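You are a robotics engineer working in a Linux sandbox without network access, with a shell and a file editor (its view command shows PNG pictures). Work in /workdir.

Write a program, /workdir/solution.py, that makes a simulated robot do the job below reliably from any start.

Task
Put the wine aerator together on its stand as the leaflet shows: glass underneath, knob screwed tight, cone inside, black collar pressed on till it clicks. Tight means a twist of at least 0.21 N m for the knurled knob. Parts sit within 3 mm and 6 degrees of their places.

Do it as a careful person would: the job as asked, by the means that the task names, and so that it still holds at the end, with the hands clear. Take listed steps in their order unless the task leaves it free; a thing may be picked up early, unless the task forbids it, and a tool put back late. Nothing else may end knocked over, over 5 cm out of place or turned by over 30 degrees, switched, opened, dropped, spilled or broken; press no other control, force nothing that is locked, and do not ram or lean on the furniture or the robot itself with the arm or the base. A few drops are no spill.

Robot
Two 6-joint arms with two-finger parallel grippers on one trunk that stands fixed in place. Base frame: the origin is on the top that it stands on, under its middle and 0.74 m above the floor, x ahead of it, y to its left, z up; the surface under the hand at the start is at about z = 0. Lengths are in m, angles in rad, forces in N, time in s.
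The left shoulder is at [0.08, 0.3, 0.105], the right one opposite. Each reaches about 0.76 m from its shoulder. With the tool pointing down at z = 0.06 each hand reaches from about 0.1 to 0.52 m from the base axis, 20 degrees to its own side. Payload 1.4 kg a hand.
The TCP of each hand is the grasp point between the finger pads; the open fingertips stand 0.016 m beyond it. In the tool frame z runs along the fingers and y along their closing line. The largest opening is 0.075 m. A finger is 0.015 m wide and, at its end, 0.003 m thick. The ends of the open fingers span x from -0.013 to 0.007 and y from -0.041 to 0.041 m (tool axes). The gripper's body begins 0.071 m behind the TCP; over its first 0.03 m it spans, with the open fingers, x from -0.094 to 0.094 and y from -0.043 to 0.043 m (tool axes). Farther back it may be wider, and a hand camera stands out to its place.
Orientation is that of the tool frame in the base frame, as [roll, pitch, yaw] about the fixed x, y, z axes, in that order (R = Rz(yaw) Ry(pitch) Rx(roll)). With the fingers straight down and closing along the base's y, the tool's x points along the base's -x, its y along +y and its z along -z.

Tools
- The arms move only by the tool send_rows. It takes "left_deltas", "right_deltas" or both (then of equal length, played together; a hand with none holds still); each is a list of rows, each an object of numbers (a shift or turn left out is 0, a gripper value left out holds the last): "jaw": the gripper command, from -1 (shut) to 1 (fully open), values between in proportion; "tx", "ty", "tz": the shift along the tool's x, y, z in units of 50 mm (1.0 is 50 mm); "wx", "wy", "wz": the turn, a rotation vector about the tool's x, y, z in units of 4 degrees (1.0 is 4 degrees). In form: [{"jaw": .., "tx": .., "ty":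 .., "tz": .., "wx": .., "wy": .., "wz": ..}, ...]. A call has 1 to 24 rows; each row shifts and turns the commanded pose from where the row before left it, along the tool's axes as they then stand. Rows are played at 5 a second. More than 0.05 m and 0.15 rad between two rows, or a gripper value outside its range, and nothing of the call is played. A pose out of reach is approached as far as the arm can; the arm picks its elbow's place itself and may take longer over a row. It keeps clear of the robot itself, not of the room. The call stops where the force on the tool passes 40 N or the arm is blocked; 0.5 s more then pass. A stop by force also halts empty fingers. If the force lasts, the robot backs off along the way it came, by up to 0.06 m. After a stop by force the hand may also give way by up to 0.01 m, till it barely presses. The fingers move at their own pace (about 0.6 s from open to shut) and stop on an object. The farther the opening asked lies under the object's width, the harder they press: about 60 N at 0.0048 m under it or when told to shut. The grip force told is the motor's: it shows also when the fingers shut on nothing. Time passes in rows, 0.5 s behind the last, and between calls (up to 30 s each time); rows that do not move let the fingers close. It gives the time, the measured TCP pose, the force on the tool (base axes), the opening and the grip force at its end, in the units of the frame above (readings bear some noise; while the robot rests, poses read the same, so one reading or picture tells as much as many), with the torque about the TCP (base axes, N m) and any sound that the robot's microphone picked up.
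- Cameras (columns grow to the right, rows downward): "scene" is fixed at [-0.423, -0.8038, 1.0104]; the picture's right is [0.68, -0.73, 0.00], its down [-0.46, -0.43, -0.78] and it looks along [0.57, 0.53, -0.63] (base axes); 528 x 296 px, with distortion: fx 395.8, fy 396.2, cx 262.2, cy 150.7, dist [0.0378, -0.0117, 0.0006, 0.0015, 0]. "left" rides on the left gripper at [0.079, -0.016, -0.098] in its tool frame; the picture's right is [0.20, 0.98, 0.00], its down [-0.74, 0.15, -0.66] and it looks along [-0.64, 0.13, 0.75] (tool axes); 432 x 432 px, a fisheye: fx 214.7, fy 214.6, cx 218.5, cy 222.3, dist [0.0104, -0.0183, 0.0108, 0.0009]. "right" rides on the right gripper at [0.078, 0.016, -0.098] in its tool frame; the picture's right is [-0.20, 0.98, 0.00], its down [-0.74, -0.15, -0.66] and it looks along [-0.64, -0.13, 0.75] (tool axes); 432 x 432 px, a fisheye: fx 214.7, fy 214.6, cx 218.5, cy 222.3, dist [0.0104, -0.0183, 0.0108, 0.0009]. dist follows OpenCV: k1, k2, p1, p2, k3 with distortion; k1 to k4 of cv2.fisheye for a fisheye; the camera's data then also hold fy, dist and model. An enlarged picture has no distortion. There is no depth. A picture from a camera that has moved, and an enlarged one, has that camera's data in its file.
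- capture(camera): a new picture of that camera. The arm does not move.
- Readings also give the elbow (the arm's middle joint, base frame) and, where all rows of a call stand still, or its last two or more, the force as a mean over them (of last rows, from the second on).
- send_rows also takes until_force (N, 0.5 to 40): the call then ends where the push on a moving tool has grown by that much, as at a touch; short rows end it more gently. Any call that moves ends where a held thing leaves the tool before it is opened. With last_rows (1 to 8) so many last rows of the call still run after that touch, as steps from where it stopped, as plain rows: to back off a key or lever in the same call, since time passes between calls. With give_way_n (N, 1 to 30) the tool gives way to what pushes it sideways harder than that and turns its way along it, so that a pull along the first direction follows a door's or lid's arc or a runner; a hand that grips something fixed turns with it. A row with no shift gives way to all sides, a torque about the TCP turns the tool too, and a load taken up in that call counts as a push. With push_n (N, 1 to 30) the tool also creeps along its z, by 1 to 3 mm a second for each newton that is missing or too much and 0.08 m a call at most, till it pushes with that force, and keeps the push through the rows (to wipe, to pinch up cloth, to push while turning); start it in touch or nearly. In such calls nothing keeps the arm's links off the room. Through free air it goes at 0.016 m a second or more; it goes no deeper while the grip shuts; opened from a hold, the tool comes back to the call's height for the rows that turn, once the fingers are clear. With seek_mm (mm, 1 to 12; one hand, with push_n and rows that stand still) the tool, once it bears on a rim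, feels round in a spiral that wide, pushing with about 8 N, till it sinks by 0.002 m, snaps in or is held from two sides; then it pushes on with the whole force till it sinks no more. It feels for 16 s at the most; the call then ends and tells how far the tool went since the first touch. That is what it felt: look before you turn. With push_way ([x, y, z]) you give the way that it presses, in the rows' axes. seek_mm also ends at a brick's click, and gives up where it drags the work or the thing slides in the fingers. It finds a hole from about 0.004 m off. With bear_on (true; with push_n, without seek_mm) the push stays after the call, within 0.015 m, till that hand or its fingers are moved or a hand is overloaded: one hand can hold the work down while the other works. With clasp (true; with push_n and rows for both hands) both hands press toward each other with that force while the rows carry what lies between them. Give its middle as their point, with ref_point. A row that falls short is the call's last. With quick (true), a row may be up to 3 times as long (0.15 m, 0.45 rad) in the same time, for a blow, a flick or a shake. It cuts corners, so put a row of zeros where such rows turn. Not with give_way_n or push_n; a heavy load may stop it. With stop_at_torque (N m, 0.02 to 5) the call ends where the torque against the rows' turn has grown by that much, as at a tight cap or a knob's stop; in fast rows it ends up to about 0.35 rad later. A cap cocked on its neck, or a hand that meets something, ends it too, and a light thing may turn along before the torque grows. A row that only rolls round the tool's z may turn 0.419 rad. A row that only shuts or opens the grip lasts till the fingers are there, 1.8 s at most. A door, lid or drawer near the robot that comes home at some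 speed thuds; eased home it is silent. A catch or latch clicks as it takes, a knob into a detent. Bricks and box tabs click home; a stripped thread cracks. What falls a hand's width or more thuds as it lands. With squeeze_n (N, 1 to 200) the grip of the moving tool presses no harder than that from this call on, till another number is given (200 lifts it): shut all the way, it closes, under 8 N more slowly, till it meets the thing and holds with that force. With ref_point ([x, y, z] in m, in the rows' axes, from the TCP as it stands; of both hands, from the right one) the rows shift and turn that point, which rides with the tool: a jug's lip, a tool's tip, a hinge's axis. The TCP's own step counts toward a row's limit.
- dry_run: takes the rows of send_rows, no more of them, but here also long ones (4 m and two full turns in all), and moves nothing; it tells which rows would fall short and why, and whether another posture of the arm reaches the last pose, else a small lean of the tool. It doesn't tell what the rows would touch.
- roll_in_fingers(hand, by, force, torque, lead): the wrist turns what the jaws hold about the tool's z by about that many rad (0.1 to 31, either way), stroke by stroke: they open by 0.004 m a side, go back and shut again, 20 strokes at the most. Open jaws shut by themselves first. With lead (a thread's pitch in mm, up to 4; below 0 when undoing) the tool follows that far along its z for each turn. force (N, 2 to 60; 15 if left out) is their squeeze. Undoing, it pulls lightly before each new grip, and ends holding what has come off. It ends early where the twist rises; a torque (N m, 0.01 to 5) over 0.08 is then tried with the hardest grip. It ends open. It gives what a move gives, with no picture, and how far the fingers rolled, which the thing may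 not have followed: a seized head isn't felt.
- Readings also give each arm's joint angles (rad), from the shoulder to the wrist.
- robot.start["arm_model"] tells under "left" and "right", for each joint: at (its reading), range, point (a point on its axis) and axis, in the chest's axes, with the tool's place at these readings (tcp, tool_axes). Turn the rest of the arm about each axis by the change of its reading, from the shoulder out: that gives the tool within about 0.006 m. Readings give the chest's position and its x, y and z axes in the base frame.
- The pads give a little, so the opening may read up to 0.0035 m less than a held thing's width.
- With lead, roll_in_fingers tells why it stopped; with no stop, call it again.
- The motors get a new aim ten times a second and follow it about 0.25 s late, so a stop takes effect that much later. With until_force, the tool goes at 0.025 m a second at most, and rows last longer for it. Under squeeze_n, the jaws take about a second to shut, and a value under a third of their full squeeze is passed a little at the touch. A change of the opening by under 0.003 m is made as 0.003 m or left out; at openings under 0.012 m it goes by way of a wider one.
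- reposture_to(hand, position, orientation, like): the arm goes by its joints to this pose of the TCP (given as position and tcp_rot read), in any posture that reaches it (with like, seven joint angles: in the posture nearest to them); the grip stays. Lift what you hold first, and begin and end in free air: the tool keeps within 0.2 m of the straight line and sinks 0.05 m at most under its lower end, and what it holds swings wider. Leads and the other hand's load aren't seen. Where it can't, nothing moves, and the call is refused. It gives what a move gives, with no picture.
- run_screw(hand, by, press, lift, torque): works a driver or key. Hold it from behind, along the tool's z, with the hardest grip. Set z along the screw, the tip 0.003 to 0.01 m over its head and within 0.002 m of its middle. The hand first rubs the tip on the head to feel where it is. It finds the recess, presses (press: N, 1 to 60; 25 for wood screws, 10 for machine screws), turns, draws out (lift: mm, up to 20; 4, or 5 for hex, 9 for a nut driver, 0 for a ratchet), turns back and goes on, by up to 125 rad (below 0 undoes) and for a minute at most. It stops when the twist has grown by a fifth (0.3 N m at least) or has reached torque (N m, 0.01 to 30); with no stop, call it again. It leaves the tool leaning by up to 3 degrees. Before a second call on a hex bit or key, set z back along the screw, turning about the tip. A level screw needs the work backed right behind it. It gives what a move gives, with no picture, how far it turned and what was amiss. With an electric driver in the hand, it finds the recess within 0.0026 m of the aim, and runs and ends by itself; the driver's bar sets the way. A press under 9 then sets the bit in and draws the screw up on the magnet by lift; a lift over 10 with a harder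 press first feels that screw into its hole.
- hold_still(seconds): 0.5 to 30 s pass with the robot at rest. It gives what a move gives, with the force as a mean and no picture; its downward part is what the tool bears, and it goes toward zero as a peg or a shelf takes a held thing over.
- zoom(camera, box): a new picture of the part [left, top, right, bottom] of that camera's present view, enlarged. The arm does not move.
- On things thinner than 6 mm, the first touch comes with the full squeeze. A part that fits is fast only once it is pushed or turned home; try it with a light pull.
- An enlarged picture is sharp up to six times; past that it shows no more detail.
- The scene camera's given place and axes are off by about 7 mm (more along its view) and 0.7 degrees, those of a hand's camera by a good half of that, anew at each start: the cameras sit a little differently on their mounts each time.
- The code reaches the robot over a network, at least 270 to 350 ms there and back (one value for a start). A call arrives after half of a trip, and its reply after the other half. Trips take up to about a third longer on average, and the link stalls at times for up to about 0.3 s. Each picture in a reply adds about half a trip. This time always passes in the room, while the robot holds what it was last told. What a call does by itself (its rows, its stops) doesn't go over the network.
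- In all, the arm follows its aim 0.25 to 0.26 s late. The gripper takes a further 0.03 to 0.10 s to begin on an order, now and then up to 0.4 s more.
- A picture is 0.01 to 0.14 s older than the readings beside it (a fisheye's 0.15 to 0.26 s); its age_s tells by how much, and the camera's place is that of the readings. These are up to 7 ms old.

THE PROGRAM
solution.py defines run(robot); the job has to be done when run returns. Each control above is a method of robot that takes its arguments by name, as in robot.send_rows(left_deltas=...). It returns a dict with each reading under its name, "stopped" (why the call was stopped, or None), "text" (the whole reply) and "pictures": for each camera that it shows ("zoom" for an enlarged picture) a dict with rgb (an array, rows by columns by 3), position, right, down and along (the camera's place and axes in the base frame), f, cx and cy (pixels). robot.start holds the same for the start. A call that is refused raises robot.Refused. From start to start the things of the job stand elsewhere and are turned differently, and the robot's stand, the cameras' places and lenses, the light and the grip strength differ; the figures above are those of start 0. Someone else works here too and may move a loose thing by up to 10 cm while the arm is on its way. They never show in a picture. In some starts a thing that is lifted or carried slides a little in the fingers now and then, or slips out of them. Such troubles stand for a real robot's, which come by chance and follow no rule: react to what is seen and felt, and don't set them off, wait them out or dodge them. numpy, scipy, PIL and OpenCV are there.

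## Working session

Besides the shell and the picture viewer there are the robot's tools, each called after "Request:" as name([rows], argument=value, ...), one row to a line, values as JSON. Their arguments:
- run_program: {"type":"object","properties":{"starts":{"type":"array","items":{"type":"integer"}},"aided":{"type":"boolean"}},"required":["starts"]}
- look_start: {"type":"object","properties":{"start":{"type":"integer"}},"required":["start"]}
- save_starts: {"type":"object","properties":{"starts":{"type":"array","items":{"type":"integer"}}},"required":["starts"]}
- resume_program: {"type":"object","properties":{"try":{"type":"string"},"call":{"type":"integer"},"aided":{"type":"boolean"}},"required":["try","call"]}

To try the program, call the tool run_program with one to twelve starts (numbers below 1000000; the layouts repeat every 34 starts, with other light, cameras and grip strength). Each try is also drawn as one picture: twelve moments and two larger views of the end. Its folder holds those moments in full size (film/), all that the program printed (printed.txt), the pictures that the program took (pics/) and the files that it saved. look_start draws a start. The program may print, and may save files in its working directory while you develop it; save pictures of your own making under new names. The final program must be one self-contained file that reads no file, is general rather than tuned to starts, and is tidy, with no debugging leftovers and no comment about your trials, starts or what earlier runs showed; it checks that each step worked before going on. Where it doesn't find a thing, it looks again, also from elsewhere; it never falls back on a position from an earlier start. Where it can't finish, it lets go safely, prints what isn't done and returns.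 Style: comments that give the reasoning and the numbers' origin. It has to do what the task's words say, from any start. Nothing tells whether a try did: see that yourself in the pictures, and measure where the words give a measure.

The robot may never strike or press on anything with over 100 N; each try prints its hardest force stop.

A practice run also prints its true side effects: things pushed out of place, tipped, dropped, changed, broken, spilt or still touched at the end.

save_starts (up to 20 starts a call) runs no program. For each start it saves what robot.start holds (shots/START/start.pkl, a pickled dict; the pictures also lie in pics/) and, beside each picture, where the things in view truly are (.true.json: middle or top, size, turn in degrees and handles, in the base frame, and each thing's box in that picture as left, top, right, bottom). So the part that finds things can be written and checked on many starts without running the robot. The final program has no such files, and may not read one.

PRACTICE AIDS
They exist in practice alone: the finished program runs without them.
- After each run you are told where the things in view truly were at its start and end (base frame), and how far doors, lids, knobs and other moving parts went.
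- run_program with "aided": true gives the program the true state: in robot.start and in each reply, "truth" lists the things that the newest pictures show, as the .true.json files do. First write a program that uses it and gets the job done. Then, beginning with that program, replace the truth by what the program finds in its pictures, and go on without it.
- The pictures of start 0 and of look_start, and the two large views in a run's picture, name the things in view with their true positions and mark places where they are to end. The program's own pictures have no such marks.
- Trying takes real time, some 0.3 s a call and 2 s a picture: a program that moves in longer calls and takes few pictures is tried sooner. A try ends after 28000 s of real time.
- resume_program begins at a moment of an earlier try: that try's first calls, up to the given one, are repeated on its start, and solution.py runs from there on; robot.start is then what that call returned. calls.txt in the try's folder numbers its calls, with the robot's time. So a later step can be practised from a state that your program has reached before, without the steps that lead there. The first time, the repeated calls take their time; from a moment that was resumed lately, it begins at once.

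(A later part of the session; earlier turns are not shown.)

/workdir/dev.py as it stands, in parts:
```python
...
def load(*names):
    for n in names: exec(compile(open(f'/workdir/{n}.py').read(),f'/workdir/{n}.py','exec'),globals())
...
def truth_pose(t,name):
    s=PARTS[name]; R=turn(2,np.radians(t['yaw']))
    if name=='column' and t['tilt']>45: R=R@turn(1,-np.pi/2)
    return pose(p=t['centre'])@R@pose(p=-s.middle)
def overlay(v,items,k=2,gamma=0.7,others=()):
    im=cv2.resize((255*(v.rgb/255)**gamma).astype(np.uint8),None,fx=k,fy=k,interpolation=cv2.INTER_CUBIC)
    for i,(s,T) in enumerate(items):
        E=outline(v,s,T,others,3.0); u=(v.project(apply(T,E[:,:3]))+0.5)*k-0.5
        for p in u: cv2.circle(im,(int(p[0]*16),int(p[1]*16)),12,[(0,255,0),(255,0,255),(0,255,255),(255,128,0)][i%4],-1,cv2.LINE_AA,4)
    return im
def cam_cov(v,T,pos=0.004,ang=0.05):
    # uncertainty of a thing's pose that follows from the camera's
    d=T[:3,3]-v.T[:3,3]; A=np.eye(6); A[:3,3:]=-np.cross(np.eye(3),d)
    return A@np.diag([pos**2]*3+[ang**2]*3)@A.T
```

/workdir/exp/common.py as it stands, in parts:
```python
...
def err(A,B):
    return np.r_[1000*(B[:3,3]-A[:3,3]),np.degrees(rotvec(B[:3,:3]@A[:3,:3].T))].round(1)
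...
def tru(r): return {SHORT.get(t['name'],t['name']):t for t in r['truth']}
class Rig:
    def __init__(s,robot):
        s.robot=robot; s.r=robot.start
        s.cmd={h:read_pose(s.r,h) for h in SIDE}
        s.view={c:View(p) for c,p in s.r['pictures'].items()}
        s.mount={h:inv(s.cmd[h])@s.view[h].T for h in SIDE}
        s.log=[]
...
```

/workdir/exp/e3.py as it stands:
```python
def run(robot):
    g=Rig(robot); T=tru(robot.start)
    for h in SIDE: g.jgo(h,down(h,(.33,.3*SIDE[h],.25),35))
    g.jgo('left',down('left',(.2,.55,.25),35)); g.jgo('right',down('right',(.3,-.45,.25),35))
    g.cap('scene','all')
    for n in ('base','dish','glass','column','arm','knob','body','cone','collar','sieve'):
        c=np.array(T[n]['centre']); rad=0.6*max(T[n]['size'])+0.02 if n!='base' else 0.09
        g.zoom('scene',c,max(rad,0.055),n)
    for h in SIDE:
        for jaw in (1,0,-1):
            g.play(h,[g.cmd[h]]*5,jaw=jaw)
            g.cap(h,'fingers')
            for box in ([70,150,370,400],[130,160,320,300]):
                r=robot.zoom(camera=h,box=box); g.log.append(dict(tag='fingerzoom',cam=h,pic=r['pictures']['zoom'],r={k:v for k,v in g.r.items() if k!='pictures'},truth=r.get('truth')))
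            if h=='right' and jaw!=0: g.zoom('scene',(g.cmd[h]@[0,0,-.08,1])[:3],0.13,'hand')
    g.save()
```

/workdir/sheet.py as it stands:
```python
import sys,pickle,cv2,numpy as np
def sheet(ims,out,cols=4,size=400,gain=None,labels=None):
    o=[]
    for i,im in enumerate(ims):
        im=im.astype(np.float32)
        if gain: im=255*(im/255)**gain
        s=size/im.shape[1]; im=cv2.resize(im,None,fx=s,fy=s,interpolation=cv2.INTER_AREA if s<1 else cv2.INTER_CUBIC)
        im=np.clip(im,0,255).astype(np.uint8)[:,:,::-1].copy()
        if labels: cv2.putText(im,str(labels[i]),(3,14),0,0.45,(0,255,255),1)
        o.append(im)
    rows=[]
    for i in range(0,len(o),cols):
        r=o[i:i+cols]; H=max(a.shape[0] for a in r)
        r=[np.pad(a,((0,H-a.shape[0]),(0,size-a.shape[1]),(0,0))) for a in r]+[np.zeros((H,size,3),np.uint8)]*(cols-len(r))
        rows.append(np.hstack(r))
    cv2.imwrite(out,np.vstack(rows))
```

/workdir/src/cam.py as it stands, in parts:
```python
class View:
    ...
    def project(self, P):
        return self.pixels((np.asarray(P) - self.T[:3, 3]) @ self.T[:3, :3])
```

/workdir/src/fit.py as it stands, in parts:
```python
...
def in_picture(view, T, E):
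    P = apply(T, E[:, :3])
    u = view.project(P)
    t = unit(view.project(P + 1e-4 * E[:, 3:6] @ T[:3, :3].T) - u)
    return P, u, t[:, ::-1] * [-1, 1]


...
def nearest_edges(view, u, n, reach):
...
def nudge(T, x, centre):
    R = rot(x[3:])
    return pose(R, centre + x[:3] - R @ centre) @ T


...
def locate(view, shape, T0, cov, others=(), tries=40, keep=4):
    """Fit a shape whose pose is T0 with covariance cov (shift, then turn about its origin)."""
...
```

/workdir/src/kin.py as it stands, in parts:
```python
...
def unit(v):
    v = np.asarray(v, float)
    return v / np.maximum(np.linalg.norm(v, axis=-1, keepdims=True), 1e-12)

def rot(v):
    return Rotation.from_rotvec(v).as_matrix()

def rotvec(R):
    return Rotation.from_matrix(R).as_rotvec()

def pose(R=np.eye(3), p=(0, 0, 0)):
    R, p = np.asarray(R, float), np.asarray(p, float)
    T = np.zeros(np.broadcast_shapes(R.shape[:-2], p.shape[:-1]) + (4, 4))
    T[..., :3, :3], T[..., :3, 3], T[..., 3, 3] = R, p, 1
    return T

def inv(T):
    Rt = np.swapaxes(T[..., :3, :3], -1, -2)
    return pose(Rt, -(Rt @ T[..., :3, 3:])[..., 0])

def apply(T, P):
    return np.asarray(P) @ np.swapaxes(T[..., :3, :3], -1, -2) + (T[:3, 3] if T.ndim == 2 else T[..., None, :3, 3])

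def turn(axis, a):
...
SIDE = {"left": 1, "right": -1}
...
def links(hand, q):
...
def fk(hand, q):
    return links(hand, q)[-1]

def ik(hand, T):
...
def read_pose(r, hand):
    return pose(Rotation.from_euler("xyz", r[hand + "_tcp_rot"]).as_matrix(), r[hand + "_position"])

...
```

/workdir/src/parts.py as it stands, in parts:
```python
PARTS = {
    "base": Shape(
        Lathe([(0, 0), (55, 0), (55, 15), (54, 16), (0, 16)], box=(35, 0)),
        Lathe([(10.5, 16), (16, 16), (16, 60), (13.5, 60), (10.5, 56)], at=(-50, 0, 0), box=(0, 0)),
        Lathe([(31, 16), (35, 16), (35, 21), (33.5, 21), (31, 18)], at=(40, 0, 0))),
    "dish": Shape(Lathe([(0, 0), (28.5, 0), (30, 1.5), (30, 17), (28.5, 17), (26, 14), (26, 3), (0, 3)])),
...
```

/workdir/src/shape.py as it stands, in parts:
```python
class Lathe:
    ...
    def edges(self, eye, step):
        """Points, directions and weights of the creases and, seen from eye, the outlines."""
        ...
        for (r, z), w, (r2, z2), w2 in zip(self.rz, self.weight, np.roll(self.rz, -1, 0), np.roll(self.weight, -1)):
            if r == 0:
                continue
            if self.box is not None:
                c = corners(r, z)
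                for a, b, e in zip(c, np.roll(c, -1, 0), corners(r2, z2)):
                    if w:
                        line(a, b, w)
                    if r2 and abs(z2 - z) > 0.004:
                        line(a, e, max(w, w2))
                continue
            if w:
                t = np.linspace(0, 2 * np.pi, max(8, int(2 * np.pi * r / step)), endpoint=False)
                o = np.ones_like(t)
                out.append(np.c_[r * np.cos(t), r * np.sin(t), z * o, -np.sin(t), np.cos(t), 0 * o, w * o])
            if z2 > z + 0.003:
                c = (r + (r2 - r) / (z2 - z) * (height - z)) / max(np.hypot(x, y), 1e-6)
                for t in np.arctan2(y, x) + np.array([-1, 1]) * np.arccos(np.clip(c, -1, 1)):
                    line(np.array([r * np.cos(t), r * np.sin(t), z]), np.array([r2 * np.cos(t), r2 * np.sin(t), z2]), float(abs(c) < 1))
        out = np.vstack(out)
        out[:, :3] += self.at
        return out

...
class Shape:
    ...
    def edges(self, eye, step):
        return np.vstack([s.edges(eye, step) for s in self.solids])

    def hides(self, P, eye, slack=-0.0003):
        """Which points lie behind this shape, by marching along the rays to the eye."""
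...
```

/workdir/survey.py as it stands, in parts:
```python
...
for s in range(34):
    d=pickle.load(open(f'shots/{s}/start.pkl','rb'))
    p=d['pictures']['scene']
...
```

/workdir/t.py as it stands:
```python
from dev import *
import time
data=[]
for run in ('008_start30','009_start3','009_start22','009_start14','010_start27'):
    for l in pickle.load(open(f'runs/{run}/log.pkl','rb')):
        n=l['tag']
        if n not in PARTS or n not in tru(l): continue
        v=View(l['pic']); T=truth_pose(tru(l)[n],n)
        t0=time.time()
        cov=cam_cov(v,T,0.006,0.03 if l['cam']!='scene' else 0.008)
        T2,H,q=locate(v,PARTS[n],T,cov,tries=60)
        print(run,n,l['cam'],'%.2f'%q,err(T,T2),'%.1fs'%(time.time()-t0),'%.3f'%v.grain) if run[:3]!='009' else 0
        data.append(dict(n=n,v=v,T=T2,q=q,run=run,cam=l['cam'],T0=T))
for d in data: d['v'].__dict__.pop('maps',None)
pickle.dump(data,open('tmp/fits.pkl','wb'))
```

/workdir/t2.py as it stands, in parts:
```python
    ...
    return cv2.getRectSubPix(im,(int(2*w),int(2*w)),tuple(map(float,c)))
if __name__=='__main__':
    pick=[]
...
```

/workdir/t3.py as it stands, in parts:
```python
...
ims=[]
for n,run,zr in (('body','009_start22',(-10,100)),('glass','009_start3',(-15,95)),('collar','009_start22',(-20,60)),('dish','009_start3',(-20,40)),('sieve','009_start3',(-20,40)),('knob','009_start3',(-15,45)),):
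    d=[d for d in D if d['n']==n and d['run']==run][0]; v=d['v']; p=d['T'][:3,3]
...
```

View /workdir/tmp/a.png

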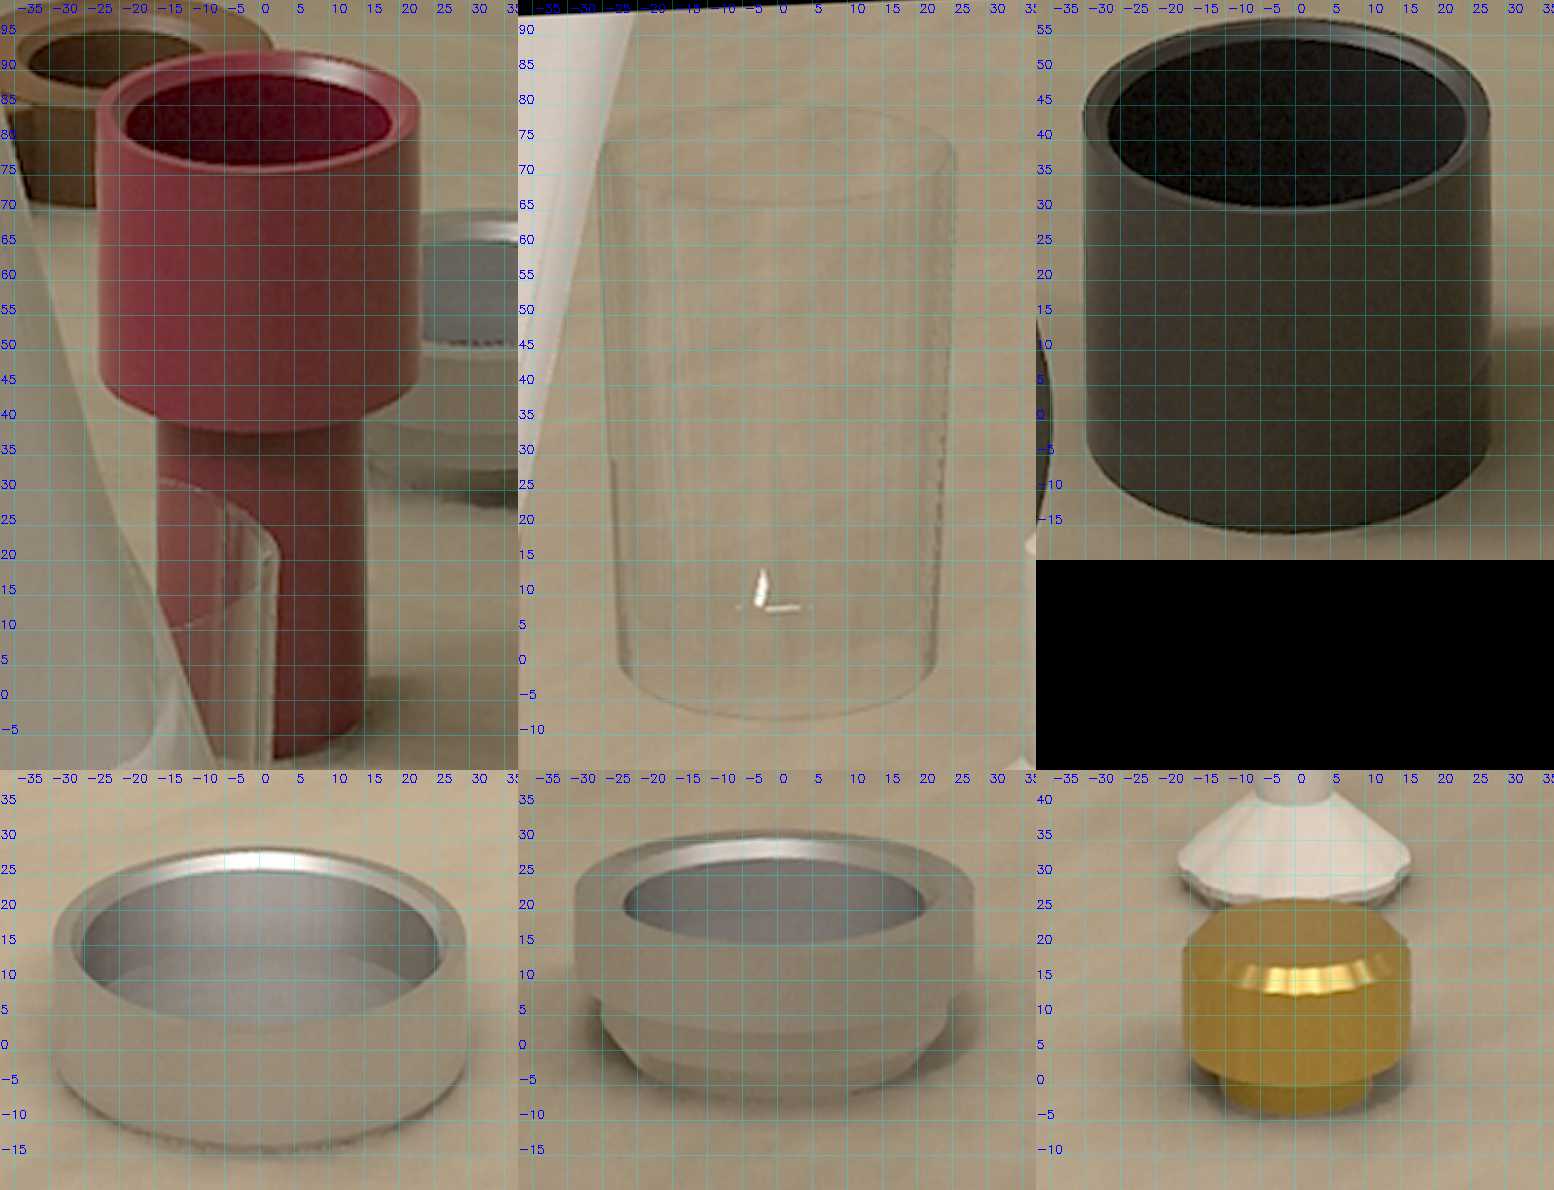

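```bash
cd /workdir; cat > dims.py <<'E'
from dev import *
import copy
def params(shape):
    out=[]
    for k,s in enumerate(shape.solids):
        for c in (0,1):
            vals=s.rz[:,c]; seen=set()
            for i in range(len(vals)):
                if i in seen or (c==0 and vals[i]==0): continue
                grp=[j for j in range(len(vals)) if abs(vals[j]-vals[i])<1e-9 and (c==1 and vals[i] in (0,shape.high[2]) or abs(j-i) in (0,1,len(vals)-1))]
                seen|=set(grp)
                fixed= c==1 and (vals[i]==0 or abs(vals[i]-shape.high[2])<1e-6)
                out.append((k,c,grp,0.00002 if c==1 and vals[i]==0 else 0.0002 if fixed else 0.001))
        if s.at[0]!=0: out.append((k,'at',0,0.002))
    return out
def build(shape,P,x):
    sh=copy.copy(shape); sh.solids=[copy.copy(s) for s in shape.solids]
    for s in sh.solids: s.rz=s.rz.copy(); s.at=s.at.copy(); s.table=None
    for (k,c,g,_),d in zip(P,x):
        if c=='at': sh.solids[k].at[0]+=d
        else: sh.solids[k].rz[g,c]+=d
    return sh
def optimise(n,D,iters=(3,3,2.5,2,2,1.5,1.5,1.5),width=None):
    shape=PARTS[n]; P=params(shape); x=np.zeros(len(P)); sig=np.array([p[3] for p in P])
    for i,(k,c,g,_) in enumerate(P):
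        if c==0 and width and abs(shape.solids[k].rz[g[0],0]-width/1000)<1e-6: sig[i]=0.0001
    for reach in iters:
        sh=build(shape,P,x); var=[build(shape,P,x+1e-8*e) for e in np.eye(len(P))]
        A=np.diag(1/sig**2); b=-x/sig**2; keep=[]
        for d in D:
            v,T=d['v'],d['T']; eye=apply(inv(T),v.T[:3,3]); step=2.7*np.linalg.norm(eye)/v.f[0]
            E=sh.edges(eye,step); u=v.project(apply(T,E[:,:3]))
            m=(E[:,6]>0)&(u>3).all(1)&(u<v.size-4).all(1)
            if not sh.clear: m&=~sh.hides(E[:,:3],eye)
            for other,To,slack in d.get('others',()): m&=~other.hides(apply(inv(To)@T,E[:,:3]),apply(inv(To),v.T[:3,3]),slack)
            W,u,nn=in_picture(v,T,E[m]); dd,w=nearest_edges(v,u,nn,reach)
            Jt=np.stack([((v.project(W+1e-5*e)-u)*nn).sum(1)/1e-5 for e in np.eye(3)],1); J=np.c_[Jt,np.cross(W-T[:3,3],Jt)]
            K=np.stack([(((s.edges(eye,step)[m,:3]-E[m,:3])@T[:3,:3].T)*Jt).sum(1)/1e-8 for s in var],1)
            k=w*E[m,6]/(1+(dd/(reach/2))**2)**2/2
            info=np.linalg.inv(d['cov']); off=np.r_[T[:3,3]-d['T0'][:3,3],rotvec(T[:3,:3]@d['T0'][:3,:3].T)]
            Hi=np.linalg.inv((J.T*k)@J+info); g=(J.T*k)@dd-info@off; B=(J.T*k)@K
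            A+=(K.T*k)@K-B.T@Hi@B; b+=(K.T*k)@dd-B.T@Hi@g; keep.append((Hi,g,B)); d['q']=2*k.sum()/E[m,6].sum()
        dx=np.linalg.solve(A,b); x+=dx
        for d,(Hi,g,B) in zip(D,keep): d['T']=nudge(d['T'],Hi@(g-B@dx),d['T'][:3,3])
    sh=build(shape,P,x); sd=np.sqrt(np.diag(np.linalg.inv(A))); S=build(shape,P,sd)
    for s,s2,s0 in zip(sh.solids,S.solids,shape.solids):
        print(n,'at %.1f'%(s.at[0]*1000),' '.join('(%.1f,%.1f|%.1f,%.1f)'%(*a*1000,*(b-c)*1000) for a,b,c in zip(s.rz,s2.rz,s0.rz)))
    print('   q',np.round([d['q'] for d in D],2))
    return sh
if __name__=='__main__':
    D=pickle.load(open('tmp/fits.pkl','rb'))
    W=dict(base=55,dish=30,glass=25.6,column=10,arm=25,knob=15.8,body=23,cone=17.6,collar=28,sieve=28)
    for n in sys.argv[1:] or PARTS:
        DD=[d for d in D if d['n']==n and d['q']>0.1]
        for d in DD: d['cov']=cam_cov(d['v'],d['T0'],0.006,0.03 if d['cam']!='scene' else 0.008)
        optimise(n,DD,width=W[n])
E
python3 - <<'E'
s=open('src/parts.py').read()
import re
def rep(n,t):
    global s
    s=re.sub(r'    "%s": Shape\(.*?\),\n(?=    "|})'%n,'    "%s": Shape(%s),\n'%(n,t),s,flags=re.S)
rep('body','Lathe([(0, 0), (13, 0), (15, 2), (15, 50), (23, 50), (23, 86), (21.5, 86), (19, 84), (19, 55), (0, 55)])')
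rep('dish','Lathe([(0, 0), (30, 0), (30, 17), (28.5, 17), (26, 15), (26, 2), (0, 2)])')
rep('glass','Lathe([(0, 0), (23, 0), (25.6, 74), (24, 74, 0), (21.5, 6, 0), (0, 6)]), clear=True')
rep('sieve','Lathe([(0, 0), (20.5, 0), (24.5, 5), (24.5, 11), (28, 11), (28, 23), (24.5, 23), (21.5, 21), (21.5, 6), (0, 6)])')
rep('knob','Lathe([(0, 0), (11, 0), (11, 6), (15.8, 6), (15.8, 19.5), (13.5, 22), (0, 22)])')
rep('collar','Lathe([(25.5, 0), (28, 0), (28, 44), (27, 44), (25, 42), (25, 20), (19, 16), (19, 13), (23.3, 13), (23.3, 3)])')
rep('arm','''
        Lathe([(10, 0), (17, 0), (17, 16), (7.5, 16), (7.5, 3)], box=(0, 0)),
        Lathe([(0, 0), (12, 0), (12, 14), (0, 14)], at=(42, 0, 0), box=(15, 0)),
        Lathe([(15.5, 0), (25, 0), (25, 16), (18, 16), (15.5, 13.5)], at=(90, 0, 0))''')
rep('column','''
        Lathe([(0, 0), (8, 0), (10, 2), (10, 134), (7, 134), (7, 148), (0, 148)], box=(0, 0)),
        Lathe([(0, 148), (4, 148), (4, 157.5), (2.8, 159), (0, 159)])''')
open('src/parts.py','w').write(s)
E
python3 t.py >/dev/null; python3 dims.py
```

```text
Traceback (most recent call last):
  File "/workdir/dims.py", line 56, in <module>
    optimise(n,DD,width=W[n])
    ~~~~~~~~^^^^^^^^^^^^^^^^^
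  File "/workdir/dims.py", line 38, in optimise
    K=np.stack([(((s.edges(eye,step)[m,:3]-E[m,:3])@T[:3,:3].T)*Jt).sum(1)/1e-8 for s in var],1)
                   ~~~~~~~~~~~~~~~~~^^^^^^
IndexError: boolean index did not match indexed array along axis 0; size of axis is 654 but size of corresponding boolean axis is 650
```

```bash
cd /workdir; sed -i 's/abs(z2 - z) > 0.004:/abs(z2 - z) > 0.0045:/; s/z2 > z + 0.003:/z2 > z + 0.0035:/' src/shape.py; python3 dims.py
```

```text
base at 0.0 (0.0,-0.0|0.0,0.0) (54.9,-0.0|0.0,0.0) (54.9,15.8|0.0,0.0) (53.9,17.1|0.0,0.0) (0.0,17.1|0.0,0.0)
base at -50.1 (10.1,17.0|0.0,0.1) (16.0,17.0|0.0,0.1) (16.0,60.4|0.0,0.1) (13.5,60.4|0.0,0.1) (10.1,56.3|0.0,0.1)
base at 40.0 (30.6,17.2|0.0,0.1) (35.1,17.2|0.0,0.1) (35.1,23.0|0.0,0.0) (32.5,23.0|0.0,0.0) (30.6,20.7|0.0,0.1)
   q [0.53 0.55 0.49 0.39 0.45 0.51 0.6  0.56 0.57 0.48 0.53 0.61 0.58 0.61 0.55 0.59 0.59 0.53 0.24 0.57 0.56 0.55 0.5  0.53 0.58 0.59 0.33 0.6  0.53 0.24 0.45 0.34 0.31
 0.34 0.51]
dish at 0.0 (0.0,-0.0|0.0,0.0) (30.0,-0.0|0.1,0.0) (30.0,17.1|0.1,0.1) (27.9,17.1|0.1,0.1) (25.9,15.6|0.1,0.1) (25.9,4.0|0.1,0.1) (0.0,4.0|0.0,0.1)
   q [0.37 0.45 0.41 0.44 0.5  0.47]
glass at 0.0 (0.0,0.0|0.0,0.0) (23.1,0.0|0.1,0.0) (25.7,73.8|0.1,0.2) (24.0,73.8|1.0,0.2) (21.5,6.0|1.0,1.0) (0.0,6.0|0.0,1.0)
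   q [0.38 0.48 0.42 0.3  0.12 0.38]
column at 0.0 (0.0,0.0|0.0,0.0) (8.0,0.0|0.3,0.0) (10.0,1.6|0.1,0.4) (10.0,133.4|0.1,0.5) (7.0,133.4|0.1,0.5) (7.0,147.6|0.1,0.5) (0.0,147.6|0.0,0.5)
column at 0.0 (0.0,148.2|0.0,0.6) (4.1,148.2|0.3,0.6) (4.1,157.7|0.3,0.8) (2.7,159.0|0.7,0.2) (0.0,159.0|0.0,0.2)
   q [0.51 0.45 0.56 0.29 0.39 0.44]
arm at 0.0 (10.0,-0.0|1.0,0.0) (16.8,-0.0|0.1,0.0) (16.8,15.9|0.1,0.2) (7.0,15.9|0.1,0.2) (7.0,2.6|0.1,0.8)
arm at 42.0 (0.0,0.0|0.0,0.0) (11.6,0.0|0.1,0.0) (11.6,15.0|0.1,0.2) (0.0,15.0|0.0,0.2)
arm at 88.5 (14.9,-0.0|0.1,0.0) (25.4,-0.0|0.1,0.0) (25.4,16.1|0.1,0.1) (16.9,16.1|0.1,0.1) (14.9,14.0|0.1,0.2)
   q [0.54 0.59 0.49 0.6  0.17 0.53]
knob at 0.0 (0.0,0.0|0.0,0.0) (10.8,0.0|0.2,0.0) (10.8,6.2|0.2,0.1) (16.2,6.2|0.1,0.1) (16.2,19.4|0.1,0.1) (14.0,22.0|0.0,0.1) (0.0,22.0|0.0,0.1)
   q [0.3  0.4  0.46 0.44 0.48 0.54]
body at 0.0 (0.0,0.0|0.0,0.0) (14.3,0.0|0.2,0.0) (14.8,1.0|0.1,0.3) (14.8,49.6|0.1,0.2) (23.0,49.6|0.1,0.2) (23.0,86.1|0.1,0.2) (21.0,86.1|0.1,0.2) (19.0,84.0|0.1,0.2) (19.0,54.5|0.1,0.6) (0.0,54.5|0.0,0.6)
   q [0.49 0.55 0.64 0.13 0.53 0.59]
cone at 0.0 (0.0,0.0|0.0,0.0) (14.7,0.0|0.3,0.0) (17.7,3.3|0.1,0.2) (5.6,13.5|0.0,0.3) (5.6,42.7|0.0,0.2) (3.8,44.9|0.1,0.2) (0.0,44.9|0.0,0.2)
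   q [0.24 0.29 0.2  0.33 0.34 0.28]
collar at 0.0 (25.4,0.0|0.2,0.0) (28.1,0.0|0.1,0.0) (28.1,43.8|0.1,0.1) (27.4,43.8|0.1,0.1) (25.0,41.9|0.1,0.1) (25.0,19.8|0.1,0.2) (19.0,15.9|0.1,0.2) (19.0,12.8|0.1,0.3) (23.3,12.8|0.4,0.3) (23.3,2.7|0.4,0.7)
   q [0.22 0.34 0.4  0.21 0.33 0.18]
sieve at 0.0 (0.0,0.0|0.0,0.0) (20.6,0.0|0.2,0.0) (24.7,5.0|0.1,0.2) (24.7,11.9|0.1,0.1) (28.5,11.9|0.1,0.1) (28.5,23.0|0.1,0.1) (23.6,23.0|0.1,0.1) (21.5,21.0|0.1,0.1) (21.5,5.6|0.1,0.2) (0.0,5.6|0.0,0.2)
   q [0.55 0.27 0.2  0.56 0.42 0.56]
```

```bash
cd /workdir; cat > src/parts.py <<'E'

PARTS = {
    "base": Shape(
        Lathe([(0, 0), (55, 0), (55, 15.8), (53.8, 17), (0, 17)], box=(35, 0)),
        Lathe([(10.3, 17), (16, 17), (16, 60.3), (13.4, 60.3), (10.3, 56.4)], at=(-50, 0, 0), box=(0, 0)),
        Lathe([(30.6, 17), (35, 17), (35, 23), (32.5, 23), (30.6, 20.8)], at=(40, 0, 0))),
    "dish": Shape(Lathe([(0, 0), (30, 0), (30, 17), (27.9, 17), (25.9, 15.4), (25.9, 4), (0, 4)])),
    "glass": Shape(Lathe([(0, 0), (23.1, 0), (25.7, 74), (24, 74, 0), (21.5, 6, 0), (0, 6)]), clear=True),
    "column": Shape(
        Lathe([(0, 0), (8, 0), (10, 1.8), (10, 133.5), (7, 133.5), (7, 148), (0, 148)], box=(0, 0)),
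        Lathe([(0, 148), (4, 148), (4, 157.7), (2.7, 159), (0, 159)])),
    "arm": Shape(
        Lathe([(10, 0), (17, 0), (17, 16), (7.2, 16), (7.2, 2.8)], box=(0, 0)),
        Lathe([(0, 0), (11.8, 0), (11.8, 15), (0, 15)], at=(42, 0, 0), box=(15, 0)),
        Lathe([(15.2, 0), (25.4, 0), (25.4, 16), (17.2, 16), (15.2, 14)], at=(90, 0, 0))),
    "knob": Shape(Lathe([(0, 0), (10.8, 0), (10.8, 6.1), (16, 6.1), (16, 19.5), (13.9, 22), (0, 22)])),
    "body": Shape(Lathe([(0, 0), (14, 0), (14.8, 1), (14.8, 49.7), (23, 49.7), (23, 86), (21, 86), (19, 84), (19, 54.5), (0, 54.5)])),
    "cone": Shape(Lathe([(0, 0), (14.7, 0), (17.7, 3.3), (5.6, 13.5), (5.6, 42.8), (3.8, 45), (0, 45)])),
    "collar": Shape(Lathe([(25.4, 0), (28.1, 0), (28.1, 44), (27.2, 44), (25, 42), (25, 20), (19, 16), (19, 13), (23.3, 13), (23.3, 2.7)])),
    "sieve": Shape(Lathe([(0, 0), (20.6, 0), (24.6, 5), (24.6, 11.9), (28.3, 11.9), (28.3, 23), (23.6, 23), (21.5, 21), (21.5, 5.6), (0, 5.6)])),
}
E
cat > t4.py <<'E'
from dev import *
from scipy.optimize import least_squares
out={}
for run in ('010_start27','010_start21','010_start5','010_start28'):
    for l in pickle.load(open(f'runs/{run}/log.pkl','rb')):
        if l['cam']=='scene': continue
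        v=View(l['pic']); T=truth_pose(tru(l)['base'],'base')
        T2,H,q=locate(v,PARTS['base'],T,cam_cov(v,T,0.008,0.04),tries=60)
        out.setdefault((run,l['cam']),[]).append(dict(C=v.T,Tb=T,T2=T2,H=H,q=q,r=l['r']))
pickle.dump(out,open('tmp/cal.pkl','wb'))
E
python3 t4.py; cat > t5.py <<'E'
from dev import *
from scipy.optimize import least_squares
out=pickle.load(open('tmp/cal.pkl','rb'))
d0=pickle.load(open('shots/0/start.pkl','rb'))
def vec(T): return np.r_[T[:3,3],rotvec(T[:3,:3])]
def mat(x): return pose(rot(x[3:]),x[:3])
for (run,h),L in out.items():
    L=[l for l in L if l['q']>0.3]
    M=mat(np.median([vec(inv(read_pose(l['r'],h))@l['C']) for l in L],0))
    for l in L: l['Ct']=l['Tb']@inv(l['T2'])@l['C']; l['qq']=ik(h,l['C']@inv(M))[0]
    if run in ('010_start27',):
      for l in L:
        E=M@inv(l['C'])@l['Ct']@inv(M); print(h,l['qq'].round(2),(vec(E)*np.r_[[1000]*3,[57.3]*3]).round(1),'%.2f'%l['q'])
    def grav(q):
        A=links(h,q); o=[]
        com=[(A[0]@[0,0,.13,1],1.3),(A[1]@[-.06,0,.13,1],1.0),(A[2]@[0.02,0,.05,1],.47),(A[4]@[-.044,0,-.1,1],1.1)]
        t=[0]
        for j,(F,ax) in enumerate(((A[0],1),(A[1],1),(A[2],1),(A[3],0))):
            t.append(sum(np.cross(c[:3]-F[:3,3],[0,0,-9.8*m])@F[:3,ax] for c,m in com[j:]))
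        return np.r_[t,0]
    for mode in ('tool','tool+q','tool+q+g'):
        def res(x):
            r=[]
            for l in L:
                q=l['qq']+(x[6:12] if 'q' in mode else 0)+(x[12:18]*grav(l['qq']) if 'g' in mode else 0)
                C=fk(h,q)@mat(x[:6])@M
                B=mat(np.r_[x[18:20],0,0,0,0])@l['Tb']@turn(2,x[20])
                r.append(err(B,C@inv(l['C'])@l['T2'])if 0 else np.r_[1000*((C@inv(l['C'])@l['T2'])[:3,3]-B[:3,3]),57.3*3*rotvec((C@inv(l['C'])@l['T2'])[:3,:3]@B[:3,:3].T)])
            return np.r_[np.ravel(r),x/np.r_[[.01]*3,[.1]*3,[.05]*6,[.02]*6,.0004,.0004,.006]]
        s=least_squares(res,np.zeros(21),loss='soft_l1'); r=res(s.x)[:-21].reshape(-1,6)
        print(run,h,mode,len(L),'rms',(np.sqrt((r**2).mean(0))/[1,1,1,3,3,3]).round(2),'tool',(s.x[:6]*np.r_[[1000]*3,[57.3]*3]).round(1),'q',(57.3*s.x[6:12]).round(1) if 'q' in mode else '','g',(57.3*s.x[13:17]).round(2) if 'g' in mode else '')
E
python3 t5.py
```

```text
left [ 0.41 -0.29  1.88  1.22 -0.49  0.24] [-0.4  1.1 -0.5 -1.3 -0.3 -2.6] 0.53
left [ 0.64 -0.1   1.72  1.04 -0.23 -0.71] [ 1.7 -5.6 -1.  -1.2  0.9 -2.7] 0.50
left [ 0.82 -0.53  1.99  1.01 -0.01 -0.62] [ 1.5 -6.8 -1.3 -1.1  1.  -2.4] 0.51
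left [ 0.9  -0.88  2.4   0.85  0.04 -0.07] [ 2.  -3.2 -0.8 -1.4  0.6 -2.2] 0.41
left [ 1.14 -0.72  2.39  0.76  0.11  0.15] [ 2.2 -2.3  1.2 -1.6  0.5 -2.2] 0.42
left [ 1.16 -0.78  2.34  0.83  0.39  1.9 ] [-4.6  3.5 -0.2 -0.4 -0.8 -1.9] 0.54
left [ 1.39 -0.34  1.9   1.25  0.6   1.47] [-0.6  0.4  0.5 -1.2 -0.7 -2.2] 0.52
left [ 1.38 -0.18  1.79  1.31  0.68  1.76] [ 0.4  0.7 -0.1 -0.7 -0.9 -2. ] 0.56
left [ 1.55 -0.29  1.91  1.34  0.7  -1.81] [-8.8 -4.2 -1.1  0.8  1.2 -2.1] 0.41
left [ 1.28 -0.41  1.87  1.28  0.25 -1.84] [-8.6 -6.4 -0.1  0.5  1.2 -2. ] 0.43
left [ 1.12  0.17  1.5   1.27  0.04 -1.14] [-2.9 -6.7  1.9 -0.2  1.5 -2.4] 0.43
left [ 0.74  0.01  1.43  1.29 -0.17 -1.38] [-2.8 -7.6  0.2 -0.1  1.4 -2.5] 0.41
left [ 1.42 -0.05  2.14  0.62  0.62 -1.08] [-2.5 -9.4  1.  -0.5  1.6 -2. ] 0.48
left [ 0.23 -0.8   2.48  0.88 -0.74  1.08] [-4.1  2.  -0.4 -0.6 -0.7 -2.4] 0.51
010_start27 left tool 14 rms [1.09 1.41 1.52 0.4  0.5  0.18] tool [-4.6 -2.9  3.  -0.5  0.5 -1.3] q  g 
010_start27 left tool+q 14 rms [1.07 0.75 0.96 0.17 0.3  0.16] tool [-4.2 -3.  -4.  -0.4  0.2 -1.2] q [-0.2 -0.3  1.4 -0.7  0.5  0.5] g 
010_start27 left tool+q+g 14 rms [0.97 0.76 0.75 0.16 0.31 0.16] tool [-4.4 -2.8 -3.7 -0.4  0.3 -1.2] q [-0.2 -0.6  1.9 -0.8  0.5  0.5] g [ 0.06 -0.08  0.22 -0.04]
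right [ 0.65 -0.1   1.48  1.4  -0.3  -0.11] [ 2.4 -5.7  4.   0.2  2.   3.9] 0.52
right [ 0.43  0.13  1.46  1.43 -0.55  0.04] [-3.1 -5.7  1.6  0.2  1.5  4.2] 0.50
right [ 0.57  0.28  1.3   1.3  -0.3   0.17] [-2.1 -7.4  3.5  0.9  1.9  4. ] 0.45
right [ 1.13  0.11  1.62  1.05  0.32 -0.31] [ 7.6  1.1  9.7 -0.5  2.3  2.2] 0.46
right [ 1.35 -0.08  1.73  1.18  0.47  0.32] [ 6.2 -4.7  9.5  1.3  1.9  1.7] 0.50
right [ 1.09 -0.24  1.63  1.21  0.32  0.98] [ 0.7 -9.8  7.7  2.   0.6  1.7] 0.49
right [ 1.22 -0.25  1.91  1.03  0.39  1.66] [-10.3 -12.8  10.6   2.4  -1.    1.8] 0.41
right [1.14 0.43 1.23 1.35 0.49 1.5 ] [-5.3 -8.2 11.9  2.2 -0.7  1.9] 0.51
right [ 0.24  0.03  1.61  1.34 -0.65  1.38] [-8.5 -2.8  3.2  1.2 -1.   3.8] 0.43
right [ 0.58 -0.65  2.24  0.84 -0.42  1.43] [-15.   -9.6   4.5   2.2  -0.2   4.1] 0.45
right [ 0.77 -0.52  2.44  0.4   0.05  1.6 ] [-13.1 -12.    7.3   2.2  -0.6   2.6] 0.41
010_start27 right tool 11 rms [2.03 3.68 4.9  0.96 1.53 0.62] tool [-3.9  4.3 12.2  1.4  0.5  2.1] q  g 
010_start27 right tool+q 11 rms [1.05 1.28 1.05 0.27 0.43 0.21] tool [-4.4  1.9  0.6  0.1 -0.4  1.8] q [-1.4  0.4  1.4  0.7 -0.2  0.6] g 
010_start27 right tool+q+g 11 rms [1.09 1.26 0.93 0.29 0.39 0.21] tool [-4.1  1.9  0.5  0.1 -0.3  1.8] q [-1.3  0.7  0.8  0.8 -0.1  0.6] g [-0.03  0.08  0.01 -0.09]
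010_start21 left tool 10 rms [3.16 2.51 5.61 1.15 2.17 0.65] tool [-1.5  1.7 14.2  0.6  1.4 -2.2] q  g 
010_start21 left tool+q 10 rms [1.11 0.92 0.71 0.23 0.12 0.26] tool [ 3.2  0.8 -4.9 -0.2  0.4 -1.9] q [-2.  -0.4  1.6  0.4 -2.4  0.4] g 
010_start21 left tool+q+g 10 rms [1.06 0.78 0.44 0.19 0.14 0.25] tool [ 3.   0.9 -3.7 -0.2  0.4 -1.9] q [-1.9 -0.7  3.4  0.5 -2.3  0.4] g [ 0.04 -0.34  0.43 -0.3 ]
010_start21 right tool 11 rms [1.72 2.74 1.54 0.56 0.77 0.28] tool [ 4.1 -1.1  5.8  0.6 -1.2 -5.9] q  g 
010_start21 right tool+q 11 rms [0.86 0.64 0.62 0.24 0.67 0.23] tool [ 4.4 -0.7  0.5  0.3 -0.7 -4.9] q [ 0.8  0.5  0.6 -1.2  0.8 -1. ] g 
010_start21 right tool+q+g 11 rms [0.9  0.61 0.46 0.22 0.68 0.23] tool [ 4.6 -0.7  0.6  0.2 -0.7 -4.9] q [ 0.8  0.7 -0.4 -1.1  0.8 -1. ] g [-0.01  0.14 -0.07 -0.07]
010_start5 left tool 14 rms [1.23 1.25 1.85 0.49 0.47 0.16] tool [ 3.1 -3.9  1.6 -0.6  0.2 -3.2] q  g 
010_start5 left tool+q 14 rms [0.93 0.87 0.81 0.19 0.22 0.19] tool [ 3.8 -3.5 -4.7 -0.5 -0.1 -2.7] q [-0.1 -0.3  1.1 -0.3  0.7  0.9] g 
010_start5 left tool+q+g 14 rms [0.94 0.79 0.39 0.17 0.23 0.18] tool [ 3.7 -3.3 -4.  -0.5 -0.1 -2.8] q [-0.1 -0.7  2.1 -0.4  0.7  0.9] g [ 0.07 -0.18  0.42 -0.22]
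010_start5 right tool 8 rms [4.78 3.46 4.92 0.93 2.1  1.07] tool [-2.9  1.3 21.   2.9  2.1 -3.7] q  g 
010_start5 right tool+q 8 rms [1.27 1.37 2.03 0.26 0.23 0.33] tool [-2.   0.9 11.4  0.6  0.1 -1.6] q [-1.1  1.5 -0.7  2.8  1.2 -0.3] g 
010_start5 right tool+q+g 8 rms [1.09 1.19 0.7  0.2  0.32 0.33] tool [-0.8  1.2 11.7  0.4  0.4 -1.4] q [-1.   2.7 -2.6  2.8  1.6 -0.3] g [-0.18  0.27  0.11 -0.21]
010_start28 left tool 10 rms [3.61 4.25 8.48 2.05 3.49 0.49] tool [-1.4  5.5 26.1  1.2  0.3  0.8] q  g 
010_start28 left tool+q 10 rms [1.28 1.14 1.37 0.32 0.12 0.21] tool [-0.4  3.1  6.7  0.6  0.2  0.6] q [-2.1  1.3 -0.2  2.6 -2.2 -0.3] g 
010_start28 left tool+q+g 10 rms [1.2  0.87 0.75 0.22 0.19 0.18] tool [-0.1  2.9  9.5  0.7  0.   0.6] q [-2.2  1.3 -2.8  3.4 -2.2 -0.3] g [-0.05  0.35 -0.12 -0.88]
010_start28 right tool 13 rms [5.41 1.83 6.25 1.22 1.26 0.72] tool [ 0.8 -1.   5.  -1.1 -0.4  2.1] q  g 
010_start28 right tool+q 13 rms [1.03 1.51 1.87 0.21 0.28 0.26] tool [-0.7 -0.1 -1.2 -0.   0.2  0.2] q [-0.1 -0.7  3.1 -3.9 -2.2  0. ] g 
010_start28 right tool+q+g 13 rms [0.66 0.92 0.65 0.25 0.43 0.23] tool [-1.2 -0.5  1.   0.2  0.3 -0.1] q [-0.3 -2.1  3.6 -3.5 -2.5 -0.1] g [ 0.12 -0.04 -0.06  1.04]
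```

```bash
cd /workdir
cat > fing.py <<'E'
from dev import *
V0=np.array([(7,0,16),(7,0,-15),(7,2,-50),(7,2,16),(7,7,-16),(7,23,-50),(-3,0,16),(-45,1.5,-28),(7,4,0)],float)/1000
LN=[(0,1),(1,2),(3,8),(8,4),(4,5),(6,7),(0,3),(0,6)]; CNT=[22,10,12,12,22,36,2,3]
def pts(V,w,eye):
    out=[]
    for s in (1,-1):
        W=(V+[0,w/2,0])*[1,s,1]
        for (a,b),n in zip(LN,CNT):
            t=(np.arange(n)[:,None]+.5)/n; wt=1.0
            inner=s*eye[1]<w/2
            if (a,b) in ((6,7),(0,6)) and (not inner or w<0.02): wt=0
            if (a,b) in ((0,1),(1,2)) and w<0.005: wt=0
            out.append(np.c_[W[a]+t*(W[b]-W[a]),np.tile(unit(W[b]-W[a]),(n,1)),np.full(n,wt)])
    return np.vstack(out)
class F:
    clear=True; middle=np.zeros(3)
    def __init__(s,V,w): s.V,s.w=V,w
    def edges(s,eye,step): return pts(s.V,s.w,eye)
G=[]
for s in range(40):
    d=pickle.load(open(f'shots/{s}/start.pkl','rb'))
    for h in SIDE: G.append((h,[(d['pictures'][h],d)]))
for run in ('009_start3','009_start22','009_start14'):
    L=pickle.load(open(f'runs/{run}/log.pkl','rb'))
    for h in SIDE: G.append((h,[(l['pic'],l['r']) for l in L if l['tag']=='fingerzoom' and l['cam']==h]))
def vec(T): return np.r_[T[:3,3],rotvec(T[:3,:3])]
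def mat(x): return pose(rot(x[3:]),x[:3])
M={h:mat(np.mean([vec(inv(read_pose(g[0][1],h))@View(g[0][0]).T) for hh,g in G if hh==h],0)) for h in SIDE}
for h in SIDE: print(h,vec(M[h]).round(5))
D=[]
for h,g in G:
    vs=[]
    for p,r in g:
        v=View(p); v.T=M[h]; vs.append((v,r[h+'_gripper_width']))
    cov=cam_cov(v,np.eye(4),0.003,0.005)
    T,H,q=locate(vs[0][0],F(V0,vs[0][1]),np.eye(4),cov,tries=20); vs[0][0].maps={}
    D.append(dict(vs=vs,T=T,cov=cov,q=q,h=h))
V=V0.copy(); sig=np.full(V.shape,0.002); sig[:,2]=0.0005; sig[[0,3,6],2]=0.0001; sig=sig.ravel()
for reach in (5,4,3,3,2,2,1.5,1.5,1.5):
    A=np.diag(1/sig**2); b=-(V-V0).ravel()/sig**2; keep=[]
    for d in D:
        Js,Ks,ds,ks=[],[],[],[]; T=d['T']
        for v,w in d['vs']:
            eye=v.T[:3,3]; E=pts(V,w,eye); u=v.project(apply(T,E[:,:3])); m=(E[:,6]>0)&(u>3).all(1)&(u<v.size-4).all(1)
            W,u,nn=in_picture(v,T,E[m]); dd,ww=nearest_edges(v,u,nn,reach*(1 if v.model else 1.5))
            Jt=np.stack([((v.project(W+1e-5*e)-u)*nn).sum(1)/1e-5 for e in np.eye(3)],1); Js.append(np.c_[Jt,np.cross(W-T[:3,3],Jt)])
            Ks.append(np.stack([((pts(V+1e-6*e.reshape(-1,3),w,eye)[m,:3]-E[m,:3])*Jt).sum(1)/1e-6 for e in np.eye(V.size)],1)); ds.append(dd); ks.append(ww/(1+(dd/(reach/2))**2)**2/8)
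        J,K,dd,k=np.vstack(Js),np.vstack(Ks),np.hstack(ds),np.hstack(ks)
        info=np.linalg.inv(d['cov']); Hi=np.linalg.inv((J.T*k)@J+info); g=(J.T*k)@dd-info@vec(T); B=(J.T*k)@K
        A+=(K.T*k)@K-B.T@Hi@B; b+=(K.T*k)@dd-B.T@Hi@g; keep.append((Hi,g,B)); d['q']=8*k.mean()
    dx=np.linalg.solve(A,b); V+=dx.reshape(-1,3)
    for d,(Hi,g,B) in zip(D,keep): d['T']=nudge(d['T'],Hi@(g-B@dx),d['T'][:3,3])
print((V*1000).round(1)); print(np.round([d['q'] for d in D],2))
X=np.array([vec(d['T']) for d in D])*np.r_[[1000]*3,[57.3]*3]; print(X.mean(0),X.std(0),abs(X).max(0))
for s in (27,21,5,28): print(s,X[2*s].round(1),X[2*s+1].round(1))
sheet([overlay(d['vs'][i][0],[(F(V,d['vs'][i][1]),d['T'])]) for d,i in ((D[-1],1),(D[-2],3),(D[-3],5))],'tmp/a.png',3,520)
E
python3 fing.py
```

```text
left [ 0.0786 -0.0163 -0.0973 -0.5997 -0.488   1.3037]
right [ 0.0787  0.0163 -0.0985 -0.515  -0.6325  1.6898]
[[  5.4  -0.1  16. ]
 [  7.2   0.4 -15. ]
 [  7.    2.9 -50. ]
 [  6.8   2.4  16. ]
 [  8.    7.3 -15. ]
 [  7.7  22.3 -50. ]
 [ -4.3  -0.4  16. ]
 [-42.    1.3 -28.2]
 [  7.4   4.6  -0.1]]
[0.51 0.64 0.43 0.57 0.62 0.45 0.67 0.56 0.66 0.56 0.58 0.56 0.66 0.61 0.48 0.59 0.61 0.54 0.62 0.54 0.61 0.53 0.54 0.53 0.63 0.62 0.55 0.56 0.69 0.47 0.57 0.62 0.6
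 0.65 0.57 0.51 0.64 0.46 0.59 0.59 0.59 0.53 0.58 0.62 0.53 0.61 0.62 0.52 0.57 0.59 0.55 0.59 0.65 0.55 0.62 0.61 0.58 0.49 0.56 0.65 0.56 0.55 0.58 0.6  0.57 0.62
 0.62 0.55 0.58 0.6  0.38 0.57 0.62 0.55 0.59 0.58 0.57 0.41 0.5  0.58 0.42 0.51 0.41 0.51 0.44 0.43]
[ 0.0421 -0.0677 -0.3103  0.0209 -0.0044 -0.0068] [3.255  2.4928 2.7806 0.0802 0.0414 0.0659] [8.0797 6.7331 5.5272 0.2891 0.1059 0.2789]
27 [ 3.5  1.8  1.5  0.1  0.  -0.1] [ 5.8  0.6 -1.   0.1  0.1  0. ]
21 [-2.8 -2.5  1.6  0.1 -0.1  0. ] [-2.6 -2.5 -2.5  0.1 -0.   0. ]
5 [-3.4  0.3  1.   0.  -0.   0. ] [ 1.7 -1.8 -4.5 -0.  -0.   0.1]
28 [ 0.3 -3.1 -1.4 -0.1 -0.   0.1] [ 1.   1.9 -5.   0.1 -0.  -0. ]
```

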